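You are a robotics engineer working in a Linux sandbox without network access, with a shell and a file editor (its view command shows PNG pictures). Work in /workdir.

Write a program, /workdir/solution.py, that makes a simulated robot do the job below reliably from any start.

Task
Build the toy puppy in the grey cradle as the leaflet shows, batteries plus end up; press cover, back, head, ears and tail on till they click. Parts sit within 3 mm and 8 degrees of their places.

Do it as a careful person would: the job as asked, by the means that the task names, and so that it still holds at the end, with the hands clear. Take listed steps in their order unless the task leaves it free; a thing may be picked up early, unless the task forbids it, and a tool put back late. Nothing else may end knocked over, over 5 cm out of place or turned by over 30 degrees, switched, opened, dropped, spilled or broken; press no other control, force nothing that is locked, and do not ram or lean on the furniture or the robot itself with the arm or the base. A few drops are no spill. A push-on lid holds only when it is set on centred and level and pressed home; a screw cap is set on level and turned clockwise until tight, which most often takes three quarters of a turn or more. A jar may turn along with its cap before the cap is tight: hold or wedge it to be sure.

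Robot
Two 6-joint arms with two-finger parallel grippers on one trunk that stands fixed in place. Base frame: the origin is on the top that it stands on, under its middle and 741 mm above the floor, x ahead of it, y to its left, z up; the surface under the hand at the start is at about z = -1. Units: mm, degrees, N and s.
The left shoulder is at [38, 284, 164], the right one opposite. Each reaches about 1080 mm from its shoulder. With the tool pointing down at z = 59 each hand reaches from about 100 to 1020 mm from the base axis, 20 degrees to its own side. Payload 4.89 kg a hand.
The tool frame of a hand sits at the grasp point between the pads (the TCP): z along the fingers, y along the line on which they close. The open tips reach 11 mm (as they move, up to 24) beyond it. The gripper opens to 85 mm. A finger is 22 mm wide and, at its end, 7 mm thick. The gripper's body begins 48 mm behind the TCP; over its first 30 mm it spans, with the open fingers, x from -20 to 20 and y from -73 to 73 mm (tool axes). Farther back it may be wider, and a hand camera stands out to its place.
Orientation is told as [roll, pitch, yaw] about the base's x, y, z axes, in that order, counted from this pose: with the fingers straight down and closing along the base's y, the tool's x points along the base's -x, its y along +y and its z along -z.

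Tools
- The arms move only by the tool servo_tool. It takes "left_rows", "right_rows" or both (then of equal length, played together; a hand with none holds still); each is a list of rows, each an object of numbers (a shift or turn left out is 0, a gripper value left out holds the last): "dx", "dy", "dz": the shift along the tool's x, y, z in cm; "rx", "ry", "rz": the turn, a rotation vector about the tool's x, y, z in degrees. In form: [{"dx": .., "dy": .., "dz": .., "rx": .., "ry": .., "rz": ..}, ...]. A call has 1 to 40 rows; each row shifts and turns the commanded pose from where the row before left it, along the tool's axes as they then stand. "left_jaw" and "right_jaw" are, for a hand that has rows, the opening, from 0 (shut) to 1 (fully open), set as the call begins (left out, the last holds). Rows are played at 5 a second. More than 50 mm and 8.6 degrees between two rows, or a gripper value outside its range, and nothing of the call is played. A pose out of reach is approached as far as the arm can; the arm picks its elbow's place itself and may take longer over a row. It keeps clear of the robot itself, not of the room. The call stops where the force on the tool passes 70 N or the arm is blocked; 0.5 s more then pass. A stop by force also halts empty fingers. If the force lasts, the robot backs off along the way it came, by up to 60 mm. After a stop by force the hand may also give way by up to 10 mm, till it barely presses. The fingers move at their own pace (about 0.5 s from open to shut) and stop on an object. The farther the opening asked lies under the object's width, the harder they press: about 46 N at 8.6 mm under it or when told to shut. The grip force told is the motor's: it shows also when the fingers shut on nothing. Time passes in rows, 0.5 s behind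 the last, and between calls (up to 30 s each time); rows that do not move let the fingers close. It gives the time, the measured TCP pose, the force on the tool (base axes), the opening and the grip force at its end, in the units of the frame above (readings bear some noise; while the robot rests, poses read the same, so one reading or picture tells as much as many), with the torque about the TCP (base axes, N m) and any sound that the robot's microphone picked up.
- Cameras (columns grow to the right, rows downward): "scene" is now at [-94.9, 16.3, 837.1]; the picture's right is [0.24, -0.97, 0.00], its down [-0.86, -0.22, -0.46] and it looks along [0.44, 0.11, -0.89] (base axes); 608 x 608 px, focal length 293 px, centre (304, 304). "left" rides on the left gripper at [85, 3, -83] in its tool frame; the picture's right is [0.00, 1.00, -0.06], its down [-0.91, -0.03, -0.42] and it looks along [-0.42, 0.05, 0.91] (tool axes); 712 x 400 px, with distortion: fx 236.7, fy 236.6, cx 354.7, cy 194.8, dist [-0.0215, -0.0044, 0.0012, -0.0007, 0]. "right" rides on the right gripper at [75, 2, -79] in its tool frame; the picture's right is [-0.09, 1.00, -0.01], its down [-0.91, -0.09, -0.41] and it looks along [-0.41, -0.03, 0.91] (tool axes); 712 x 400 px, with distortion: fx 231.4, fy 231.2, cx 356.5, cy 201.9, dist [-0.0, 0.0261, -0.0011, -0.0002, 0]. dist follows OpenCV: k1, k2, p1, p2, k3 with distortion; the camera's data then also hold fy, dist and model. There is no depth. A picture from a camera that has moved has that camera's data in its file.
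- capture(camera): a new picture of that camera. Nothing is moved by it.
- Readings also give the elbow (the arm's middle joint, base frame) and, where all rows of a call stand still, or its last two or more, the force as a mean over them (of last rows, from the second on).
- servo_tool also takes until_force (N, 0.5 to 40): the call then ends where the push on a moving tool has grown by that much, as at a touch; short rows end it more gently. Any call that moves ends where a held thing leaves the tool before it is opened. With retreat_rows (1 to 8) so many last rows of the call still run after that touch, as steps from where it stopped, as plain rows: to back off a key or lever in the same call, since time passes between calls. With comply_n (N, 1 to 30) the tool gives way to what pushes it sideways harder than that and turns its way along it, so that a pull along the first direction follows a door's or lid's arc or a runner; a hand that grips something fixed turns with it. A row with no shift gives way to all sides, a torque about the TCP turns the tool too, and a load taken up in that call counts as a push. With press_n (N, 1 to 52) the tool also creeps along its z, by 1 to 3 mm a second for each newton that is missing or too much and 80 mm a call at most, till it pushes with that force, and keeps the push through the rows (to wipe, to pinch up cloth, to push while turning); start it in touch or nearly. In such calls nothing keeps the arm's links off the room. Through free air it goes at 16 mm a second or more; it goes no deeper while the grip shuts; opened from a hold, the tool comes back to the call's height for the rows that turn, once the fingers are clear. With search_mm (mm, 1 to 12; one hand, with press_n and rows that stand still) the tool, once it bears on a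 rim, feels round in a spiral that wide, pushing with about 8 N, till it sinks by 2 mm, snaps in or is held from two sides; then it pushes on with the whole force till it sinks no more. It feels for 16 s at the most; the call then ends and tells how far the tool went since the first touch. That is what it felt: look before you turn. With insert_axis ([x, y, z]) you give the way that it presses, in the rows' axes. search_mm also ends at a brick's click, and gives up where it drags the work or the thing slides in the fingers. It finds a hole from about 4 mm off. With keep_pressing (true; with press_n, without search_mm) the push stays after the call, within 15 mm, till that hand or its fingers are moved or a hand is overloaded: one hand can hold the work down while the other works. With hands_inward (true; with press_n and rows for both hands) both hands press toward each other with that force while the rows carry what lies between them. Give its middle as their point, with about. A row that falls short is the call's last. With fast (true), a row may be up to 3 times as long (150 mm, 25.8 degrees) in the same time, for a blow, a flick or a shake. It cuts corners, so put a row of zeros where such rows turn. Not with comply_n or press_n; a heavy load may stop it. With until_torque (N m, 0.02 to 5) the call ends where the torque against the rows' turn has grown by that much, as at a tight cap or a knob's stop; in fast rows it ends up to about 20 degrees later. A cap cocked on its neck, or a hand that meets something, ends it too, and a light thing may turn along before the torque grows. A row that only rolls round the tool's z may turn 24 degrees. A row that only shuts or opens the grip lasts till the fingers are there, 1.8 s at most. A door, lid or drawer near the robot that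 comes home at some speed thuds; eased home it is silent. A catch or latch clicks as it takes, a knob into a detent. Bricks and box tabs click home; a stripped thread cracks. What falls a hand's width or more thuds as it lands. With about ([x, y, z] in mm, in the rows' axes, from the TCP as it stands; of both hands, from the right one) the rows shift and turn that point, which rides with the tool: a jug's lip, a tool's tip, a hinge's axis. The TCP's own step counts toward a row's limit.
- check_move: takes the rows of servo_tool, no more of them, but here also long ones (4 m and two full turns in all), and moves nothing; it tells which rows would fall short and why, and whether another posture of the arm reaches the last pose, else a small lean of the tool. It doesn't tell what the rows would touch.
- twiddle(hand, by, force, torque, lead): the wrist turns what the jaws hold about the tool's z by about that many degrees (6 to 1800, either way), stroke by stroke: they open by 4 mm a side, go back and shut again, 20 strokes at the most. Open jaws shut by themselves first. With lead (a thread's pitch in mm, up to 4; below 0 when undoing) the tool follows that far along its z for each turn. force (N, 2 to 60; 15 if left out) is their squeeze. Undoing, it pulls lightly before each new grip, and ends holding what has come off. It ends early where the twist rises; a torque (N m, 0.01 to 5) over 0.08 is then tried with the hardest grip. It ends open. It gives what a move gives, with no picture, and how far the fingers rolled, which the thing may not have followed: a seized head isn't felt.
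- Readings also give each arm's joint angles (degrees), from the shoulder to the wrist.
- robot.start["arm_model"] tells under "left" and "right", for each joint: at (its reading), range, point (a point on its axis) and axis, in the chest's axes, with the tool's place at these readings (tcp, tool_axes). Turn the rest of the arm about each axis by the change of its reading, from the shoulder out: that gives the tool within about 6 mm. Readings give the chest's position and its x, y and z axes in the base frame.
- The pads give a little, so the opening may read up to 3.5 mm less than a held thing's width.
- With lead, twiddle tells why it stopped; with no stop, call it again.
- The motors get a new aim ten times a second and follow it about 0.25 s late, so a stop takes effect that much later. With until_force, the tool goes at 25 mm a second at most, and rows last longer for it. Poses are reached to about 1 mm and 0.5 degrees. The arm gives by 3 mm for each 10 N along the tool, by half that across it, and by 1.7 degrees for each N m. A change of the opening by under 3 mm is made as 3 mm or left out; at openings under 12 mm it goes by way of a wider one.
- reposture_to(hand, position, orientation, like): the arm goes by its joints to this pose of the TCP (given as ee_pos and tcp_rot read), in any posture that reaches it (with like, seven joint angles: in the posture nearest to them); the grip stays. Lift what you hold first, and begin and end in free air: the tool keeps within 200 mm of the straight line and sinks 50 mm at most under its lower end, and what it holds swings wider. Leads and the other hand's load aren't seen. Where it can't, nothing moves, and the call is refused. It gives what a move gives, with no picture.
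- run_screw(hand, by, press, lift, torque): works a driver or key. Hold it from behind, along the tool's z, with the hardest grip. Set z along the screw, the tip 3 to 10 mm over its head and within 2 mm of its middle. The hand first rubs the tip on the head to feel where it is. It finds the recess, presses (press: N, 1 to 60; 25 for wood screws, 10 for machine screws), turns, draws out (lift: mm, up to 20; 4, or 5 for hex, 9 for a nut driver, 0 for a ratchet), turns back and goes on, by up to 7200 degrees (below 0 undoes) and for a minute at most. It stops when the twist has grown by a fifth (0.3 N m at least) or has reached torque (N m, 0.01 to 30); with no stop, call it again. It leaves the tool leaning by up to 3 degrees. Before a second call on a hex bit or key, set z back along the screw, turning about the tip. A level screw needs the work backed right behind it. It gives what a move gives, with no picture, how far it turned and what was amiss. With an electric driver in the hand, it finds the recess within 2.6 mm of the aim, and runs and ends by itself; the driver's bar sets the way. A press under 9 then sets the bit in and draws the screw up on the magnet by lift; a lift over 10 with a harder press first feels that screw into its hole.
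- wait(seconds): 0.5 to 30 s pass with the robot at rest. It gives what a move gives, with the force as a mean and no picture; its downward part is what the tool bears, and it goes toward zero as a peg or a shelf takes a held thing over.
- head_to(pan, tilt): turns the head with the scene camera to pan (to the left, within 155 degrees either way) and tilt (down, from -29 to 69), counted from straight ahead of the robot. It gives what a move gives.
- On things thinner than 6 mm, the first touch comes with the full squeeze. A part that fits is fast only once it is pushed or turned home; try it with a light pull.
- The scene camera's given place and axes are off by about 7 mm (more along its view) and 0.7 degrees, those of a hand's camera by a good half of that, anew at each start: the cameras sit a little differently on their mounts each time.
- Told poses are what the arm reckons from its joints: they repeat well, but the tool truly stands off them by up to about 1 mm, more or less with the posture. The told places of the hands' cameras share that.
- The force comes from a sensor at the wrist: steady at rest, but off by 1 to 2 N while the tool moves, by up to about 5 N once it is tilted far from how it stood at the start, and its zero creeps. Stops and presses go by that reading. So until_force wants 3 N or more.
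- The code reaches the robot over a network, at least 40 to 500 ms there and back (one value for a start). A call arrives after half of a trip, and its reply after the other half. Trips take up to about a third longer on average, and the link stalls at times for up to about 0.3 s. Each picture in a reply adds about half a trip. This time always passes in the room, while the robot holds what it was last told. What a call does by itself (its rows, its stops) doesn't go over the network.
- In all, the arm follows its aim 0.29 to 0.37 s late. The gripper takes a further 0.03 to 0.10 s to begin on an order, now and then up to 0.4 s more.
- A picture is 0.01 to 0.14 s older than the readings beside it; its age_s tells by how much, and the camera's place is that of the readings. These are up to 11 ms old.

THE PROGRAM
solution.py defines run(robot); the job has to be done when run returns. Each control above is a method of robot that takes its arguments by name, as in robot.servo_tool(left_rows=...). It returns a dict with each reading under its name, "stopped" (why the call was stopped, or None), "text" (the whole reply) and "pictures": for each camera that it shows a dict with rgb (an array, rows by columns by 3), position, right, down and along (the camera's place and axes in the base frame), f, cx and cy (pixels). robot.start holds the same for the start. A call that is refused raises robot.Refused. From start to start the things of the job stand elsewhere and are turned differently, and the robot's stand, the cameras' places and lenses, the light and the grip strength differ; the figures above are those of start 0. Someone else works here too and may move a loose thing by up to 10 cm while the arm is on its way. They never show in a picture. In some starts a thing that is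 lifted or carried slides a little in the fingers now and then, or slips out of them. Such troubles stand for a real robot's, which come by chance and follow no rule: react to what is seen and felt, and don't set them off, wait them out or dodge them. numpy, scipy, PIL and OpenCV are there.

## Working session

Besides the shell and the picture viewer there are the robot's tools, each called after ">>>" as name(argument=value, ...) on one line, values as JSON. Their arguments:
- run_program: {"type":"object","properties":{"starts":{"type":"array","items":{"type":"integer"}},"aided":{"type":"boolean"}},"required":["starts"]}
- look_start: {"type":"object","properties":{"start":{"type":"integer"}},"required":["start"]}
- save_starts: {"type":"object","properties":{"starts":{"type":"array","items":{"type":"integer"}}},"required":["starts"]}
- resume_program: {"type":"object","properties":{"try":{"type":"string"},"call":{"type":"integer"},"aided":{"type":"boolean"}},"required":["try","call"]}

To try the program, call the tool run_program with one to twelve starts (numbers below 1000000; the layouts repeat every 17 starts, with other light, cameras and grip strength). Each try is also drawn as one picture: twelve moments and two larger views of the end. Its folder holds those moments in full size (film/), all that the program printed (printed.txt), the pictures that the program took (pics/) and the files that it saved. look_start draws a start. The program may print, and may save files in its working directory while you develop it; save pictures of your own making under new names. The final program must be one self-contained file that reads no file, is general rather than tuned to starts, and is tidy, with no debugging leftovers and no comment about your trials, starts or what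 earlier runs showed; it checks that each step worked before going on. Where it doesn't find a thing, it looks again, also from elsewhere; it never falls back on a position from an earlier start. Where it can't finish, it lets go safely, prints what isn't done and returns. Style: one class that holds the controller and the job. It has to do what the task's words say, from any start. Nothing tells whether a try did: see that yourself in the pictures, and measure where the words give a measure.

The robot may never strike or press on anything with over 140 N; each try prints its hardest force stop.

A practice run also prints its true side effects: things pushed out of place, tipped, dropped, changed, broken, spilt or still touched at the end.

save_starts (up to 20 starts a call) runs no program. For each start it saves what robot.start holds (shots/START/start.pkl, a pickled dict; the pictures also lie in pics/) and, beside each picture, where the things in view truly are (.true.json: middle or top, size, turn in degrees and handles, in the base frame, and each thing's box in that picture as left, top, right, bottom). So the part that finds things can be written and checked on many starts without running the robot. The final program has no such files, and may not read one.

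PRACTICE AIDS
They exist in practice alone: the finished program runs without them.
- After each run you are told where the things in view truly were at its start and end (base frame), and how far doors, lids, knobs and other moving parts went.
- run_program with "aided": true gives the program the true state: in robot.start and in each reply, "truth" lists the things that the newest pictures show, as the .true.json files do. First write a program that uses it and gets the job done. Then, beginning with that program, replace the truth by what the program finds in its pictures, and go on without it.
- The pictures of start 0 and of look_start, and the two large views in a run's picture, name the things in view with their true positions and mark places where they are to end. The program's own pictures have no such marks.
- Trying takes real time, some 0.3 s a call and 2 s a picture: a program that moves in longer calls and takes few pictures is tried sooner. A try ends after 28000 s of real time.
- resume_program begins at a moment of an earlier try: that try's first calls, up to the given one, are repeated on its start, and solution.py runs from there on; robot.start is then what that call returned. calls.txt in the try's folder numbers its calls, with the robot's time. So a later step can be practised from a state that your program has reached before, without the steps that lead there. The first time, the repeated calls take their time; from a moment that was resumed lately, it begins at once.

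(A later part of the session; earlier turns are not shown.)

```bash
cd /workdir && wc -l dev/src/*.py && cat dev/src/a_*.py dev/src/c_*.py dev/src/g_*.py
```

```text
   76 dev/src/a_geometry.py
  228 dev/src/b_models.py
  141 dev/src/c_arm.py
  151 dev/src/d_vision.py
  128 dev/src/e_furniture.py
   79 dev/src/f_finding.py
   82 dev/src/g_parts.py
  286 dev/src/m_robot.py
  140 dev/src/n_seeing.py
  137 dev/src/o_planning.py
  275 dev/src/p_job.py
 1723 total
"""Builds the toy puppy in its cradle.

Every part has a small mesh model. The hand cameras are calibrated on the cradle and on
the fingers; parts are found by matching the models' colours and edges in the pictures.
Each part is looked at again before it is gripped, measured in the fingers, lined up with
its seat, put in by feel and checked by camera before the next one is fetched.
Lengths are in mm, angles in degrees, poses are 4 x 4 matrices.
"""
import itertools
from collections import Counter
from contextlib import suppress
from types import SimpleNamespace as Record

import cv2
import numpy as np
from numpy.linalg import inv, norm
from scipy.spatial import KDTree
from scipy.spatial.distance import cdist
from scipy.spatial.transform import Rotation


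# ---------------------------------------------------------------------------- geometry

def shift(x=0.0, y=0.0, z=0.0):
    pose = np.eye(4)
    pose[:3, 3] = x, y, z
    return pose


def turn(x=0.0, y=0.0, z=0.0):
    """The turn by a rotation vector."""
    pose = np.eye(4)
    pose[:3, :3] = cv2.Rodrigues(np.radians([x, y, z]))[0]
    return pose


def twist(six):
    return shift(*six[:3]) @ turn(*six[3:6])


def nudged(pose, six):
    """A pose shifted along the outer axes and turned about its own origin."""
    return shift(*pose[:3, 3]) @ twist(six) @ attitude(pose)


def attitude(pose):
    return shift(*-pose[:3, 3]) @ pose


def rotation_vector(pose):
    return Rotation.from_matrix(pose[:3, :3]).as_rotvec(degrees=True)


def carry(pose, points):
    return np.asarray(points) @ pose[:3, :3].T + pose[:3, 3]


def unit(vectors):
    return vectors / (norm(vectors, axis=-1, keepdims=True) + 1e-12)


def wrap(angle):
    return (angle + 180) % 360 - 180


def heading(pose):
    return np.degrees(np.arctan2(pose[1, 0], pose[0, 0]))


def swing(start, end):
    """The rotation vector of the shortest turn from one direction to another."""
    axis = np.cross(start, end)
    angle = np.degrees(np.arctan2(norm(axis), np.dot(start, end)))
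    return angle * (unit(axis) if norm(axis) > 1e-9 else np.array([1.0, 0.0, 0.0]))


# ------------------------------------------------------------------- arms and grippers

HANDS = {'left': 1, 'right': -1}
DOWN = turn(y=180).round()


def tip_reach(opening):
    """How far the fingertips stand out beyond the TCP."""
    return np.sqrt(57.15 ** 2 - (opening / 2 - 6) ** 2) - 32.97


def finger_solids(opening):
    """The fingertips as the hand's camera sees them."""
    pad = [(-11.1, -37.2), (11.1, -37.2), (11.1, -4.6), (9.7, -1.2), (6.3, 0.2),
           (-6.3, 0.2), (-9.7, -1.2), (-11.1, -4.6)]
    back = [rectangle(-6.1, 6.1, 6.7, y, z) for y, z in ((14.1, -34), (14, -9.5), (11.8, -5.1))]
    place = shift(0, opening / 2, tip_reach(opening))
    return paired(placed(place, slab(pad, (0.2, 1.6, 6.7), 'grey black')),
                  placed(place, loft(back, 'black', (False, True))))


def gripper_solids(opening):
    """A hull round all of the gripper that can hide something from its camera."""
    y, z = opening / 2, tip_reach(opening)
    links = [rectangle(-21, 21, 10, 75, -60), rectangle(-21, 21, y - 1, y + 30, z - 45),
             rectangle(-18, 18, y - 1, y + 26, z - 35), rectangle(-8, 8, y + 4, y + 16, z - 33),
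             rectangle(-8, 8, y + 4, y + 15, z - 4)]
    return [box(-22, 22, -45, 45, -80, -48, 'black'),
            *paired(box(-11.5, 11.5, y - 0.5, y + 7.5, z - 38, z + 0.3, 'black'), loft(links, 'black'))]


def hand_boxes(opening, closed):
    """Middles and half sizes of boxes round a hand that closes from one opening to another."""
    inner, outer, low, high = closed / 2, opening / 2, tip_reach(opening), tip_reach(closed)
    spans = [(-11, 11, inner, outer + 7, low - 37, high), (-6.5, 6.5, inner, outer + 12.5, low - 37, high - 4.5),
             (-6.5, 6.5, inner, outer + 14.5, low - 37, high - 7), (-20, 20, inner, outer + 16, -60, high - 36),
             (-14, 14, inner, outer + 33, -60, high - 42)]
    spans += [(x0, x1, -y1, -y0, z0, z1) for x0, x1, y0, y1, z0, z1 in spans]
    spans += [(-20, 20, -73, 73, -90, -42), (-42, 42, -45, 45, -260, -72), (-75, 110, -30, 30, -140, -64)]
    spans = np.array(spans).reshape(-1, 3, 2)
    return spans.mean(2), np.ptp(spans, axis=2) / 2


def box_gap(pose, boxes, points):
    """The least distance from the boxes at a pose to the points."""
    axes = carry(inv(pose), points).T.astype(np.float32, order='C')
    middles, halves = np.float32(boxes)[..., None]
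    return np.sqrt((np.maximum(abs(axes - middles) - halves, 0) ** 2).sum(1).min(initial=np.inf))


def box_bottom(pose, boxes):
    return (carry(pose, boxes[0])[:, 2] - boxes[1] @ abs(pose[2, :3])).min()


def spheres(*capsules):
    """Rows of x, y, z and radius along capsules."""
    return np.vstack([np.linspace([*a, radius], [*b, radius], 2 + int(norm(b - a) / 40))
                      for a, b, radius in capsules])


MAST = np.vstack([[0, 0, 30, 60], np.linspace([0, 0, 0, 40], [-200, 0, 800, 25], 25)])


def sphere_gap(one, other):
    return (cdist(one[:, :3], other[:, :3]) - one[:, 3:] - other[:, 3]).min()


def posture(hand, tool):
    """The arm at a tool pose, elbow up, or None; its gap is negative where it cannot take that posture."""
    side, up = HANDS[hand], np.array([0.0, 0.0, 1.0])
    base = np.array([60.0, 420.0 * side, 164.0])
    x, _, z, tcp = tool[:3].T
    outer = tcp - 242 * z
    ahead, across = (outer - base)[:2]
    if np.hypot(ahead, across) < 150:
        return None
    pan = np.arctan2(across, ahead) + side * np.arcsin(134 / np.hypot(ahead, across))
    along = np.array([np.cos(pan), np.sin(pan), 0.0])
    axle = side * np.array([along[1], -along[0], 0.0])
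    link = side * unit(np.cross(axle, z))
    inner = outer - 100 * link
    out, rise = (inner - base) @ along, (inner - base)[2]
    bend = np.arccos(np.clip((out ** 2 + rise ** 2 - 425 ** 2 - 392 ** 2) / (2 * 425 * 392), -1, 1))
    roll = np.degrees(np.arctan2(-side * x @ np.cross(link, z), -x @ link))
    spare = min(np.degrees(bend) - 15, 163 - np.degrees(bend), 171 - abs(roll), 150 * (0.94 - abs(z @ axle)))
    lift = np.arctan2(out, rise) - np.arctan2(392 * np.sin(bend), 425 + 392 * np.cos(bend))
    elbow = base + 425 * (along * np.sin(lift) + up * np.cos(lift))
    shoulder = base + 138 * axle
    trunk = spheres((base - 164 * up, base, 70), (base, shoulder, 70), (shoulder, elbow + 138 * axle, 70))
    wrist = spheres((inner, outer, 76), (outer, tcp - 130 * z, 76), (tcp - 100 * z, tcp - 50 * z, 48),
                    (*carry(tool, [(0, 50, -50), (0, -50, -50)]), 45),
                    (*carry(tool, [(0, 45, 0), (0, -45, 0)]), 34),
                    (*carry(tool, [(85, 0, -83), (85, 0, -93)]), 30))
    forearm = spheres((elbow, inner - 134 * axle, 65), (inner - 134 * axle, inner, 65))
    body = np.vstack([trunk, forearm, wrist])
    return Record(body=body, trunk=trunk, limb=np.vstack([forearm, wrist[:4]]),
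                  pan=np.degrees(pan), winding=np.degrees(pan) + side * roll,
                  gap=min(sphere_gap(wrist, trunk), sphere_gap(body, MAST), 2 * spare))


def swung_to(hand, tool, x, y):
    """The tool over another point of the table, with the wrist rolled as before."""
    moved = shift(x, y, tool[2, 3]) @ attitude(tool)
    before, after = posture(hand, tool), posture(hand, moved)
    return nudged(moved, (0, 0, 0, 0, 0, after.pan - before.pan)) if before else moved


def lean_and_yaw(tool):
    lean = swing((0, 0, -1), tool[:3, 2])
    return lean, heading(turn(*-lean) @ tool @ DOWN)


def leg_of_path(hand, start, goal, stride):
    """Poses from start to goal that keep off the arm's own base and within the wrist's range."""
    (lean0, yaw0), (lean1, yaw1) = lean_and_yaw(start), lean_and_yaw(goal)
    first, last = posture(hand, start), posture(hand, goal)
    wound = last.winding - first.winding if first and last else 0
    spin = wound + wrap(yaw1 - yaw0 - wound)
    base = np.array([60, 420 * HANDS[hand]])
    line = np.linspace(start[:3, 3], goal[:3, 3], 61)
    radii = norm(line[:, :2] - base, axis=1)
    least = np.minimum(np.linspace(radii[0], radii[-1], 61), 340)
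    line[:, :2] = base + (line[:, :2] - base) * np.maximum(1, least / radii)[:, None]
    length = 60 * norm(np.diff(line, axis=0), axis=1).max()
    angle = np.hypot(norm(lean1 - lean0), spin) + 0.3 * norm(lean1 - lean0)
    count = int(np.ceil(max(1, length / stride, angle / 8)))
    return [shift(*(np.interp(60 * t, range(61), line[:, i]) for i in range(3)))
            @ turn(*(lean0 + t * (lean1 - lean0))) @ turn(z=yaw0 + t * spin) @ DOWN
            for t in np.arange(1, count + 1) / count]


def path_through(hand, stations, stride):
    return [pose for start, goal in itertools.pairwise(stations) for pose in leg_of_path(hand, start, goal, stride)]


def rows_along(start, poses):
    steps = [inv(a) @ b for a, b in zip([start] + poses, poses)]
    return [dict(zip(('dx', 'dy', 'dz', 'rx', 'ry', 'rz'),
                     map(float, [*step[:3, 3] / 10, *rotation_vector(step)]))) for step in steps]




# ---------------------------------------------------------------- the kit and its leaflet

def grips(points, depths, yaws, width, penalty=0.0, roll=0):
    """Where the pads may bear on a part and how far the tips then reach past; the first are the best."""
    return [Record(point=np.array(point), axes=turn(z=yaw) @ turn(x=roll), depth=depth, width=width,
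                   penalty=penalty + 1.5 * i + j)
            for (i, point), (j, depth), yaw in itertools.product(enumerate(points), enumerate(depths), yaws)]


def kind(period, entry, match, holds, spare=(), crown=None, outward=0):
    """What the builder knows of a sort of part.

    period: the turn after which it looks the same; entry: how far above its place it meets its seat;
    match: how well its model has to suit the pictures; spare: grips that only serve to move it;
    crown: where to press on it, if it clicks; outward: the side from which it has to come.
    """
    return Record(period=period, entry=entry, match=match, grips=holds, spare=list(spare),
                  crown=crown, outward=outward)


def leg_kind(outward):
    return kind(360, 14, 0.19, grips([(0, 0, HIP)], (6, 3.5, 2), ALONG, 30),
                grips([(0, -3.1 * outward, HIP)], (9, 5), ACROSS, 18.2), outward=outward)


TILTS = 0, 12, -12, 25, -25, 38, -38, 50, -50
ROUND = 20
ACROSS, ALONG, AROUND = (0, 180), (90, -90), range(0, 360, ROUND)
KINDS = {
    'belly': kind(360, 14, 0.22, grips([(-5, 0, 25), (-28, 0, 23), (28, 0, 23)], (8, 4), ACROSS, 58)
                  + grips([(0, 0, 33)], (9, 5), ALONG, 45, 12)),
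    'gearbox': kind(360, 37, 0.2, grips([(0, 2.2, 58)], (14, 8), ACROSS, 39.9)),
    'battery': kind(ROUND, 34, 0.2, grips([(0, 0, 45)], (8, 5, 2), AROUND, 14.2),
                    grips([(0, 0, 25), (0, 0, 10)], (8, 5, 2), ACROSS, 14.2)),
    'cover': kind(180, 16, 0.3, grips([(0, 0, 13)], (9, 5, 2), ACROSS, 40) + grips([(0, 0, 13)], (9, 5, 2), ALONG, 23),
                  crown=(0, 0, 19)),
    'left leg': leg_kind(1),
    'right leg': leg_kind(-1),
    'back': kind(360, 7, 0.26, grips([(0, 0, 38), (-20, 0, 38), (20, 0, 38)], (14, 7), ACROSS, 58),
                 grips([(55, 0, 74)], (8, 4), ALONG, 14, 5), (0, 0, 62)),
    'tail': kind(360, 8, 0.3, grips([(0, 0, 9)], (6, 3), ACROSS, 18.4) + grips([(-0.5, 0, 15)], (4,), ACROSS, 17, 6),
                 grips([(0, 0, 9)], (6, 3), AROUND, 18.4, 1), (-13, 0, 47)),
    'collar': kind(ROUND, 22, 0.19, grips([(0, 0, 7)], (5, 2.5, 1), AROUND, 34)),
    'head': kind(360, 12, 0.23, grips([(0, 0, 23)], (10, 5), ACROSS, 54),
                 grips([(-3, 0, 25.9)], (5, -4), ACROSS, 51.8, 3, 90)
                 + grips([(-3, 0, 25.9)], (5, -4), ACROSS, 51.8, 3, -90), (3, 0, 52)),
    'ear': kind(180, 7, 0.23, grips([(0, 0, 9)], (6, 3), ALONG, 13) + grips([(0, 0, 15)], (3.5,), ALONG, 12.3, 5)
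                + grips([(0, 0, 9)], (6, 3, 1.5), ACROSS, 20.8, 6), crown=(0, 0, 30))}

LEAFLET = [Record(name=name, base=base, place=np.array(place)) for name, base, place in (
    ('belly', 'cradle', (0, 0, RAIL)), ('gearbox', 'belly', (17.4, -2, 4.8)),
    ('battery', 'belly', (-63, 8.6, 3.5)), ('battery', 'belly', (-63, -8.6, 3.5)),
    ('cover', 'belly', (-63, 0, 37.7)),
    ('left leg', 'belly', (52, 35.6, -40.3)), ('left leg', 'belly', (-52, 35.6, -40.3)),
    ('right leg', 'belly', (52, -35.6, -40.3)), ('right leg', 'belly', (-52, -35.6, -40.3)),
    ('back', 'belly', (0, 0, 30)), ('tail', 'back', (-60, 0, 62)), ('collar', 'back', (55, 0, 62)),
    ('head', 'back', (55, 0, 72)), ('ear', 'head', (-3, 13, 44.9)), ('ear', 'head', (-3, -13, 44.9)))]


def rests(name, mesh):
    """The attitudes in which a part may lie, from upright to upside down."""
    sides = [turn(y=90), turn(y=-90), turn(x=90), turn(x=-90)][::{360: 1, 180: 2, ROUND: 4}[KINDS[name].period]]
    steps = np.linspace(-0.6, 0.6, 41)
    cone = unit(np.stack(np.meshgrid(steps, steps, [1.0]), -1).reshape(-1, 3))
    found = [np.eye(4)]
    for side in sides + ([] if name == 'collar' else [turn(y=180)]):
        found.append(side)
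        settled = cone[(carry(side, mesh.cloud.mean(0) - mesh.bulk) @ cone.T).max(0).argmin()]
        if 0.87 < settled[2] < 0.99 and KINDS[name].period != ROUND:
            found.append(turn(*swing(settled, (0, 0, 1))) @ side)
    return found


def upright(pose):
    return pose[2, 2] > 0.85


def turns_of(name, mesh, rest):
    """The turns about the vertical at which to look for a part."""
    return np.arange(0, KINDS[name].period if upright(rest) else 360, np.clip(500 // mesh.half[0], 6, ROUND))
```

```bash
cd /workdir && cat dev/src/m_*.py
```

```text
# ------------------------------------------------------------------ the controller and job

CONVINCING, PLAUSIBLE = 1.0, 0.75  # matches of model and pictures
ATTEMPTS = 9


def rest_pose(hand):
    return shift(400, 560 * HANDS[hand], 360) @ DOWN


def stow_poses(hand):
    """The way to a posture that turns an arm's shoulder away from the table."""
    side = HANDS[hand]
    return [shift(x, y * side, z) @ turn(z=yaw * side) @ DOWN for x, y, z, yaw in (
        (300, 300, 600, -20), (130, 220, 620, -45), (20, 220, 620, -70), (-80, 270, 620, -90))]


def viewpoint(point, distance, azimuth, elevation, low=10):
    """The tool pose whose camera has the point that many degrees off its axis, away from the fingers."""
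    eye = shift(*point) @ turn(z=azimuth) @ turn(y=elevation) @ shift(-distance)
    return shift(*eye[:3, 3]) @ turn(z=azimuth) @ turn(y=elevation - 65 - low) @ DOWN @ shift(-80, 0, 81)


def favourite(fits, lead):
    """The first of the fits, unless another one matches better by the given factor."""
    return max(fits, key=lambda fit: fit.match * (lead if fit is fits[0] else 1))


def other(hand):
    return 'left' if hand == 'right' else 'right'


class PuppyBuilder:
    """Drives both arms and builds the puppy. A step that cannot be done raises RuntimeError."""

    def __init__(self, robot):
        self.robot = robot
        self.readings = robot.start
        self.aim = {hand: self.tool(hand) for hand in HANDS}
        self.told_mount = {hand: inv(self.tool(hand)) @ camera_pose(robot.start['pictures'][hand])
                           for hand in HANDS}
        self.mount = dict(self.told_mount)
        self.focal = {hand: robot.start['pictures'][hand]['f'] for hand in HANDS}
        self.open_gripper = make_mesh(gripper_solids(76))
        self.stowed = None
        self.held = None
        self.cradle = None
        self.scale = 1.0
        self.meshes = {}
        self.table = 0.0
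        self.trays = []
        self.furniture = np.zeros((0, 3))
        self.keep_out = MAST
        self.loose = []
        self.built = []
        self.snapped = False
        self.spot = np.zeros(3)
        self.failed_grips = []

    # ---- moving

    def tool(self, hand):
        roll, pitch, yaw = self.readings[hand + '_tcp_rot']
        return shift(*self.readings[hand + '_ee_pos']) @ turn(z=yaw) @ turn(y=pitch) @ turn(x=roll) @ DOWN

    def opening(self, hand):
        return float(np.clip(self.readings[hand + '_grip_width'], 0, 85))

    def force(self, hand):
        return np.array(self.readings.get(hand + '_mean force', self.readings[hand + '_contact_force']))

    def play(self, hand, poses, opening=None, **options):
        """Moves a hand through the poses; tells whether it got to the last one unstopped."""
        if opening is not None:
            options[hand + '_jaw'] = float(np.clip(opening / 85, 0, 1))
        start = self.aim[hand]
        rows = rows_along(start, poses)
        for first in range(0, len(rows), 40):
            self.readings = self.robot.servo_tool(**{hand + '_rows': rows[first:first + 40]}, **options)
            self.snapped |= any(sound in str(self.readings.get('heard')) for sound in ('snap', 'click'))
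            if self.readings['stopped']:
                break
        tool, stopped = self.tool(hand), self.readings['stopped']
        arrived = not stopped and norm((tool - poses[-1])[:3, 3]) < 5 + 0.35 * norm(self.force(hand))
        if stopped and "row's line" in stopped:
            way = unit((poses[-1] - start)[:3, 3])
            self.aim[hand] = shift(*way * (way @ (tool - poses[-1])[:3, 3])) @ poses[-1]
        elif arrived and 'press_n' not in options and norm(self.force(hand)) > 5:
            self.aim[hand] = poses[-1]
        else:
            self.aim[hand] = tool
        if self.held and (self.opening(self.held.hand) < 4 or 'held thing' in (stopped or '')):
            self.spot = carry(self.tool(self.held.hand) @ self.held.pose, self.held.part.mesh.middle)
            self.held = None
            raise RuntimeError('it slipped out of the fingers')
        return arrived

    def move(self, hand, goal, stride=20, opening=None, **options):
        """Moves a hand straight to a pose."""
        return self.play(hand, leg_of_path(hand, self.aim[hand], goal, stride), opening, **options)

    def things(self, without=None):
        return [thing for thing in [self.cradle, *self.built, *self.loose] if thing and thing is not without]

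    def obstacles(self, without=None):
        return np.vstack([self.furniture] + [tray.rim for tray in self.trays]
                         + [carry(thing.pose, thing.mesh.bulk) for thing in self.things(without)])

    def room(self, tool, boxes, obstacles):
        """How far boxes round the hand are from the table and the obstacles."""
        return min(box_gap(tool, boxes, obstacles), box_bottom(tool, boxes) - self.floor(tool[:3, 3]) + 0.5)

    def own_boxes(self, hand):
        """Boxes round a hand, however far it is opened, or round the hand and what it holds."""
        if not self.held or self.held.hand != hand:
            return hand_boxes(85, 0)
        middles, halves = hand_boxes(self.opening(hand), self.opening(hand))
        corners = carry(self.held.pose, self.held.part.mesh.corners)
        return (np.vstack([middles, (corners.min(0) + corners.max(0)) / 2]),
                np.vstack([halves, np.ptp(corners, axis=0) / 2]))

    def arm_gap(self, hand, tool, beside=None):
        """How far an arm is from touching anything while the other hand is at the pose beside."""
        arm = posture(hand, tool)
        if not arm:
            return -np.inf
        neighbour = posture(other(hand), self.aim[other(hand)] if beside is None else beside)
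        return min(arm.gap, sphere_gap(arm.body, neighbour.body) if neighbour else np.inf,
                   sphere_gap(arm.limb, self.keep_out), (arm.limb[:, 2] - arm.limb[:, 3]).min() - self.table - 55)

    def load_gap(self, hand, tool):
        """How far a part held at a tool pose is from the arms' bases and the mast."""
        if not self.held or self.held.hand != hand:
            return np.inf
        arms = posture(hand, tool), posture(other(hand), self.aim[other(hand)])
        load = np.insert(carry(tool @ self.held.pose, self.held.part.mesh.bulk[::20]), 3, 0, axis=1)
        return sphere_gap(load, np.vstack([MAST] + [arm.trunk for arm in arms if arm]))

    def route(self, hand, goal):
        """A free path to a pose: up as little as needed, across, if need be by the table's middle, and down."""
        start, boxes, obstacles = self.aim[hand], self.own_boxes(hand), self.obstacles()[::2]
        low, high = sorted((start[2, 3], goal[2, 3]))
        least = min(15, self.load_gap(hand, start) - 5, self.load_gap(hand, goal) - 5)
        for level, lean, detour in itertools.product(np.arange(low, high + 260, 20), (1, 0), (False, True)):
            over = [shift(*pose[:2, 3], max(level, pose[2, 3])) @ turn(*(lean - 1) * lean_and_yaw(pose)[0])
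                    @ attitude(pose) for pose in (start, goal)]
            if detour:
                over[1:1] = [swung_to(hand, pose, 370, 200 * HANDS[hand]) for pose in over]
            if all(self.room(pose, boxes, obstacles) > 18 for pose in over + path_through(hand, over, 20)):
                path = path_through(hand, [start, over[0], *over, over[-1], goal], 40)
                if all(self.arm_gap(hand, pose) > 0 and self.load_gap(hand, pose) > least for pose in path[2:]):
                    return path
        return None

    def travel(self, hand, goal, opening=None):
        """Takes a hand through free air to a pose; tells whether it arrived."""
        path = self.route(hand, goal)
        return path is not None and self.play(hand, path, opening)

    def go(self, hand, goal, opening=None):
        if not self.travel(hand, goal, opening):
            raise RuntimeError(f'the {hand} hand did not get to its place')

    def lift(self, hand, **options):
        """Raises a hand clear of everything; tells whether nothing held it back."""
        goal = self.clear_above(self.aim[hand], self.own_boxes(hand))
        return goal is self.aim[hand] or self.move(hand, goal, 10, **options)

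    def retire(self, hand):
        """Takes a hand to its own side: high up if it is empty, low if it holds something."""
        goal = rest_pose(hand)
        if self.held and self.held.hand == hand:
            goal = self.clear_above(shift(340, 170 * HANDS[hand], 60) @ DOWN, self.own_boxes(hand))
        return norm((self.aim[hand] - goal)[:3, 3]) < 20 or self.travel(hand, goal)

    def make_way(self, hand, stow=False):
        """Makes a hand ready for work and takes the other one out of its way."""
        idle = other(hand)
        if self.stowed and not (self.stowed == idle and stow):
            self.retire(other(self.stowed))
            self.follow(self.stowed, stow_poses(self.stowed)[::-1] + [rest_pose(self.stowed)])
            self.stowed = None
        if not self.stowed:
            if not self.retire(idle) or stow:
                self.retire(hand)
                self.retire(idle)
            if stow:
                self.stowed = idle
                self.follow(idle, [rest_pose(idle)] + stow_poses(idle))

    def follow(self, hand, stations):
        """Moves a hand along the stations, from the nearest one on."""
        nearest = np.argmin([norm((pose - self.aim[hand])[:3, 3]) for pose in stations])
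        self.play(hand, path_through(hand, [self.aim[hand]] + stations[nearest:], 30))

    # ---- looking

    def look(self, hand):
        """A new picture from a hand's camera, with all that is needed to measure in it."""
        picture = self.robot.capture(camera=hand)['pictures'][hand]
        tool = camera_pose(picture) @ inv(self.told_mount[hand])
        image = cv2.GaussianBlur(picture['rgb'].astype(np.float32), (0, 0), 0.6)
        return Record(hand=hand, tool=tool, mount=self.mount[hand], pose=tool @ self.mount[hand],
                      image=image, tones=tones_of(image),
                      focal=np.array([picture['f'], picture.get('fy', picture['f'])]),
                      centre=np.array([picture['cx'], picture['cy']]),
                      distortion=np.array(picture.get('dist', np.zeros(5))),
                      opening=self.opening(hand), gripper=make_mesh(gripper_solids(self.opening(hand))))

    def look_at(self, hand, point, distance, azimuth, elevation):
        """A picture of a point from about that side, or None if the hand cannot get there."""
        obstacles = self.obstacles()
        for farther, round_by in itertools.product((0, 40, 90), (0, 20, -20, 40, -40, 60, -60)):
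            pose = viewpoint(point, distance + farther, azimuth + round_by, elevation)
            if (self.arm_gap(hand, pose) > 15 and self.room(pose, self.own_boxes(hand), obstacles) > 20
                    and self.travel(hand, pose, None if self.held else 76)):
                return self.look(hand)
        return None

    def remount(self, views):
        for view in views:
            view.mount = self.mount[view.hand]
            view.pose = view.tool @ view.mount

    def overview(self, ahead, aside):
        """Pictures of the whole table from both hands."""
        for hand in sorted(HANDS, key=lambda hand: -HANDS[hand] * self.aim[hand][1, 3]):
            self.move(hand, shift(z=max(0, 350 - self.aim[hand][2, 3])) @ self.aim[hand], 40, 76)
            self.move(hand, viewpoint((ahead, aside * HANDS[hand], 0), 440, 0, 80, 5), 40)
        return [self.look(hand) for hand in HANDS]

    def find_furniture(self):
        """Finds cradle, trays and leaflet, and calibrates the cameras on the way."""
        for ahead, aside in ((320, 250), (280, 200), (370, 290)):
            wide = self.overview(ahead, aside)
            self.mount = {view.hand: mount_by_fingers(view) for view in wide}
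            self.remount(wide)
            pose, scale, _ = find_cradle(wide)
            self.furniture = find_leaflet(wide, pose)
            views = list(wide)
            for hand, side in HANDS.items():
                self.make_way(hand)
                views += [self.look_at(hand, carry(pose, (0, 0, 30)), distance, azimuth * side, elevation)
                          for distance, azimuth, elevation in ((215, -85, 60), (215, 0, 50), (210, 0, 90), (210, 85, 75))]
            if self.calibrate([view for view in views if view], pose, scale):
                self.table = self.cradle.pose[2, 3] - 7
                self.trays = find_trays(wide, self.cradle.pose)
                self.furniture = find_leaflet(wide, self.cradle.pose)
                puppy = spheres((*carry(self.cradle.pose, [(-60, 0, 135), (55, 0, 175)]), 35))
                self.keep_out = np.vstack([puppy, np.insert(self.furniture[::2], 3, 0, axis=1)])
                return
        raise RuntimeError('the cradle was not found')

    def calibrate(self, views, pose, scale):
        """Fits the cameras' mounts, the cradle's pose and the toy's size to the pictures together."""
        cradle = make_mesh(SOLIDS['cradle'])
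        items = [(view, cradle, ()) for view in views]
        items += [(view, make_mesh(finger_solids(view.opening)), None) for view in views[:2]]
        first = {'left': 7, 'right': 13}

        def seen(x):
            mounts = {hand: inv(nudged(self.mount[hand], x[i:i + 6])) for hand, i in first.items()}
            whole = nudged(pose, x) @ stretch(scale + x[6] / 100)
            return [mounts[view.hand] @ shift(*slack) @ (inv(view.tool) @ whole if mesh is cradle else np.eye(4))
                    for (view, mesh, _), slack in zip(items, x[19:].reshape(-1, 3))]

        spread = [8, 8, 8, 0.05, 0.05, 3, 4] + [2, 2, 2, 0.5, 0.5, 0.5] * 2 + [0.15] * 3 * len(views) + [0.3] * 6
        fit = fit_edges(items, seen, spread, (14, 10, 7, 5, 3, 2, 2))
        if fit.weights.mean() < 0.35:
            return False
        self.mount = {hand: nudged(self.mount[hand], fit.x[i:i + 6]) for hand, i in first.items()}
        self.remount(views)
        self.scale = scale + fit.x[6] / 100
        self.meshes = make_meshes(self.scale)
        self.cradle = Record(kind='cradle', mesh=self.meshes['cradle'], pose=nudged(pose, fit.x))
        return True

    def look_round(self, point, zoom=1.2):
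        """Pictures of the neighbourhood of a point from above and from three sides."""
        hand = 'left' if point[1] > self.cradle.pose[1, 3] / 2 else 'right'
        self.make_way(hand)
        distance = np.clip(zoom * self.focal[hand], 210 * zoom, 300 * zoom)
        views = [self.look_at(hand, point, distance, azimuth * HANDS[hand], elevation)
                 for azimuth, elevation in ((110, 62), (0, 90), (-10, 62), (-120, 62))]
        return [view for view in views if view]
```

```bash
cd /workdir && cat dev/src/p_*.py
```

```text
    # ---- picking up and setting down

    def confirm(self, view, part, reach):
        """Checks by a new picture that a part is still where it was, and corrects its pose."""
        self.forget(part)
        fit = self.measure([view], part, self.leeway(part, 2, 0, 0, 8))
        rivals = []
        if reach and upright(part.pose) and part.pose[2, 3] < self.table + RIM:
            rivals = self.candidates([view], part.kind, shift(*middle_of(part)), reach, 1)
        if (fit.match < (PLAUSIBLE if reach else 0.6) or norm(fit.x[:2]) > 3 or abs(fit.x[5]) > 12
                or any(rival.fit.match > 1.2 * fit.match for rival in rivals)):
            raise RuntimeError('it is no longer where it was')
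        part.pose = fit.pose
        self.loose.append(part)

    def pick(self, plan):
        hand, hold, part = plan.hand, plan.hold, plan.part
        self.spot = middle_of(part)
        self.failed_grips.append(part.pose @ hold.tool)
        self.make_way(hand, plan.stow)
        self.go(hand, self.clear_above(part.pose @ hold.tool, self.own_boxes(hand)), 76)
        self.confirm(self.look(hand), part, 60)
        goal = part.pose @ hold.tool
        self.move(hand, shift(z=(self.aim[hand] - goal)[2, 3] - 4) @ goal, opening=plan.opening)
        if not self.move(hand, goal, 5, until_force=5):
            self.forget(part)
            raise RuntimeError('the fingers met something on their way down')
        self.confirm(self.look(hand), part, 0)
        self.play(hand, [self.aim[hand]] * 4, 0)
        self.forget(part)
        if not -6 < self.opening(hand) - hold.width < 3:
            self.move(hand, self.aim[hand], opening=plan.opening)
            raise RuntimeError('the fingers did not close on it as they should')
        self.held = Record(hand=hand, part=part, pose=inv(self.tool(hand)) @ part.pose, hold=hold)
        self.held.pose[1, 3] -= carry(self.held.pose, hold.point)[1]
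        if not self.move(hand, shift(z=12) @ self.aim[hand], 5, until_force=20):
            self.let_go(plan.opening)
            raise RuntimeError('it is stuck')
        self.lift(hand)
        self.track_held()

    def measure_held(self, views, slides, anchors=()):
        """Fits the held part to the views, starting from each slide (x, z, swing) between the pads."""
        held, tool, fits = self.held, views[0].tool, []
        pivot = tool @ shift(*carry(held.pose, held.hold.point))
        spread = [1.5, 1, 1.5, 1, 4, 1 if KINDS[held.part.kind].period == ROUND else 3]
        for x, z, swung in slides:
            held.part.pose = pivot @ shift(x, 0, z) @ turn(y=swung) @ inv(pivot) @ tool @ held.pose
            fits.append(self.measure(views, held.part, spread, pivot, anchors))
        return fits

    def track_held(self):
        """Sees whether the held part has slid or swung in the fingers."""
        held, view = self.held, self.look(self.held.hand)
        fits = self.measure_held([view], [(x, z, swung) for swung in sorted(range(-56, 57, 8), key=abs)
                                          for x, z in ((0, 0), (3, 4), (-3, -3), (6, 8))])
        best = favourite(fits, 1.25)
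        if best.match < 0.6:
            raise RuntimeError('it does not lie in the fingers as it should')
        if best is not fits[0] or norm(best.x[:3]) > 2 or norm(best.x[3:]) > 3:
            held.pose = inv(view.tool) @ best.pose
        held.part.pose = view.tool @ held.pose

    def let_go(self, opening=None):
        """Opens the fingers a little and lifts the hand away; gives the part."""
        held, self.held = self.held, None
        held.part.pose = self.tool(held.hand) @ held.pose
        self.spot = middle_of(held.part)
        self.move(held.hand, self.aim[held.hand], opening=opening or held.hold.width + 7)
        self.loose.append(held.part)
        self.lift(held.hand)
        self.forget(held.part)
        self.move(held.hand, self.aim[held.hand], opening=76)
        return held.part

    def set_down(self, target):
        """Stands the held part at a pose on the table or in a tray."""
        hand = self.held.hand
        self.make_way(hand)
        self.go(hand, self.clear_above(target @ inv(self.held.pose), self.own_boxes(hand)))
        with suppress(RuntimeError):
            self.track_held()
        self.move(hand, shift(z=12) @ target @ inv(self.held.pose), 5, until_force=5)
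        self.move(hand, shift(z=-24) @ self.aim[hand], 1.5, until_force=4)
        self.let_go(self.held.hold.width + 12)

    def set_aside(self):
        """Puts the held part on a free spot, as it is held."""
        held = self.held
        hold = Record(tool=inv(held.pose), width=held.hold.width)
        for rest in rests(held.part.kind, held.part.mesh):
            for targets in self.spare_places(held.part, rest):
                target, room = self.first_fit(held.hand, hold, targets, self.obstacles())
                if room:
                    return self.set_down(target)
        raise RuntimeError('there is no place to set it down')

    # ---- putting together

    def press(self, hand, force, **options):
        self.play(hand, [self.aim[hand]] * 8, press_n=force, insert_axis=(-self.aim[hand][2, :3]).tolist(), **options)

    def press_till_click(self, hand, lowest):
        """Presses harder and harder until a click is heard or the hand has sunk too far, and eases off."""
        for force in (10, 17, 24, 31, 38, 45, 52):
            if self.snapped or self.tool(hand)[2, 3] < lowest:
                break
            self.press(hand, force)
        self.press(hand, 1)

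    def line_up(self, seat):
        """The tool pose that brings the held part onto its seat, as both cameras see the two."""
        held = self.held
        side = self.watch(other(held.hand), held.part)
        own = self.look(held.hand)
        slides = [(-depth, depth, 0) for depth in ((0, 2.5, -2.5, 5, -5) if side else (0,))]
        fit = favourite(self.measure_held([own, side] if side else [own], slides, [self.cradle, *self.built]), 1.05)
        held.pose = inv(own.tool) @ fit.pose
        return fit.slack @ seat @ inv(held.pose)

    def insert(self, goal, feel):
        """Lowers the held part into its seat; tells whether it went in."""
        hand, sort = self.held.hand, KINDS[self.held.part.kind]
        entered = goal[2, 3] + (max(2.5, self.scale * sort.entry - 4) if sort.crown else 2)
        self.move(hand, shift(z=-4) @ goal, 2, until_force=6)
        if feel and self.tool(hand)[2, 3] > entered:
            self.press(hand, 12, search_mm=3)
        for force in (8, 14, 22):
            self.press(hand, force)
            if self.tool(hand)[2, 3] < entered:
                break
        inside = self.snapped or self.tool(hand)[2, 3] < entered + 1
        if inside and sort.crown:
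            self.press_till_click(hand, goal[2, 3] - 2)
        else:
            self.press(hand, 1)
        return inside

    def put(self, step, seat):
        """Puts the held part on its seat and checks that it is there."""
        hand, sort = self.held.hand, KINDS[step.name]
        over = shift(z=self.scale * sort.entry + 4)
        waiting = over @ seat @ (shift(y=13 * sort.outward) if sort.outward else shift(z=8))
        self.snapped = False
        self.make_way(hand)
        self.go(hand, self.clear_above(waiting @ inv(self.held.pose), self.own_boxes(hand)))
        for attempt in range(3):
            self.track_held()
            tool = seat @ inv(self.held.pose)
            if (self.shaft_room(tool, self.held.hold.width, 3, self.obstacles()) < 0.3
                    or not self.reaches(hand, tool, 60, rest_pose(other(hand)), -2)):
                raise RuntimeError('it has slid too far in the fingers')
            if not self.move(hand, waiting @ inv(self.held.pose), 5, until_force=5):
                self.lift(hand)
                continue
            self.held.part.pose = waiting
            goal, back = self.line_up(seat), self.aim[hand]
            if self.move(hand, over @ goal, 2, until_force=5) and self.insert(goal, attempt > 0):
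                return self.check_seated(hand, self.let_go(), step, seat)
            self.move(hand, shift(z=(back - self.aim[hand])[2, 3]) @ self.aim[hand], 4)
            self.move(hand, back, 4)
        raise RuntimeError('it did not go into its seat')

    def inspect(self, part, seat):
        """Measures a part on the puppy with both cameras; tells whether it sits on its seat."""
        views, fits = [self.look(hand) for hand in HANDS], []
        for part.pose in seat, shift(z=4) @ seat, shift(z=9) @ seat:
            fits.append(self.measure(views, part, self.leeway(part, 2, 2, 3, 3), anchors=[self.cradle, *self.built]))
        best = favourite(fits, 1.08)
        part.pose, part.fit = best.pose, best
        return (best.match > 0.6 and norm(middle_of(part) - carry(seat, part.mesh.middle)) < 2.7
                and norm(rotation_vector(inv(seat) @ part.pose)) < 7)

    def press_on(self, hand, part):
        """Presses a part home with the tips of the shut fingers."""
        crown, obstacles = carry(part.pose, self.scale * np.array(KINDS[part.kind].crown)), self.obstacles(part)
        tools = [shift(*crown) @ turn(z=heading(part.pose) + yaw) @ DOWN @ shift(z=-tip_reach(0))
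                 for yaw in (90, -90, 0, 180)]
        self.make_way(hand)
        for tool in tools:
            if self.reaches(hand, tool, 90, None) and self.shaft_room(tool, 0, 0, obstacles) > 2:
                self.go(hand, self.clear_above(tool, self.own_boxes(hand)), 0)
                self.move(hand, shift(z=-12) @ tool, 3, until_force=5)
                self.press_till_click(hand, tool[2, 3] - 12)
                self.lift(hand)
                self.move(hand, self.aim[hand], opening=76)
                return

    def check_seated(self, hand, part, step, seat):
        """Counts a part as built if it sits on its seat and has clicked where it should."""
        seated = self.inspect(part, seat)
        if KINDS[part.kind].crown and not self.snapped and part.fit.match > 0.6 and part.pose[2, 2] > 0.99:
            self.loose.append(part)
            self.press_on(hand, part)
            self.forget(part)
        if not (seated or self.snapped):
            self.loose += [part] * (part.fit.match > CONVINCING)
            raise RuntimeError('it does not sit on its seat')
        part.step, part.clicked, part.pose = step, self.snapped, part.pose if seated else seat
        self.built.append(part)

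    def locked(self, part):
        """Whether a built part is held in place by a click, its own or another part's."""
        holder = {'battery': 'cover', 'collar': 'head'}.get(part.kind, 'back')
        return part.kind == 'belly' or part.clicked or (
            not KINDS[part.kind].crown and any(thing.kind == holder for thing in self.built))

    # ---- the job

    def steps_left(self):
        return [step for step in LEAFLET if not any(part.step is step for part in self.built)]

    def work_on(self, step):
        """Does a step, or else a move that prepares it."""
        if not any(part.kind == step.name for part in self.loose):
            self.search(step.name)
        plan, direct = self.plan_step(step)
        self.pick(plan)
        if direct:
            self.put(step, plan.target)
        else:
            self.set_down(plan.target)
            self.survey(self.spot)
        self.failed_grips.pop()

    def recover(self):
        """Frees the hands after a trouble and sees how things lie now."""
        for hand in HANDS:
            self.lift(hand)
        if self.held:
            self.set_aside()
        self.survey(self.spot)

    def build(self):
        self.find_furniture()
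        self.take_stock()
        attempts, troubled = Counter(), False
        while steps := self.steps_left():
            attempts[id(steps[0])] += 1
            if attempts[id(steps[0])] > ATTEMPTS:
                raise RuntimeError(f'the {steps[0].name} could not be fitted')
            try:
                if troubled:
                    troubled = False
                    self.recover()
                self.work_on(self.steps_left()[0])
            except (RuntimeError, self.robot.Refused) as trouble:
                print(f'{steps[0].name}: {trouble}; trying again')
                troubled = True

    def clear_hands(self):
        """Lets go of whatever is held and takes both hands away."""
        with suppress(RuntimeError, self.robot.Refused):
            if self.held:
                self.lift(self.held.hand)
                self.set_aside()
        with suppress(RuntimeError, self.robot.Refused):
            if self.held:
                hand = self.held.hand
                self.move(hand, shift(z=self.table - self.aim[hand][2, 3]) @ self.aim[hand], 5, until_force=4)
                self.let_go()
            for hand in HANDS:
                self.lift(hand)
            for hand in HANDS:
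                self.make_way(hand)

    def run(self):
        try:
            self.build()
        except (RuntimeError, LookupError, ValueError, self.robot.Refused) as trouble:
            print(f'Stopped: {trouble}')
        self.clear_hands()
        undone = [f'{step.name} not fitted' for step in self.steps_left()]
        undone += [f'{part.kind} not clicked' for part in self.built if KINDS[part.kind].crown and not part.clicked]
        print('Not done: ' + ', '.join(undone) if undone else 'The puppy is built.')
```

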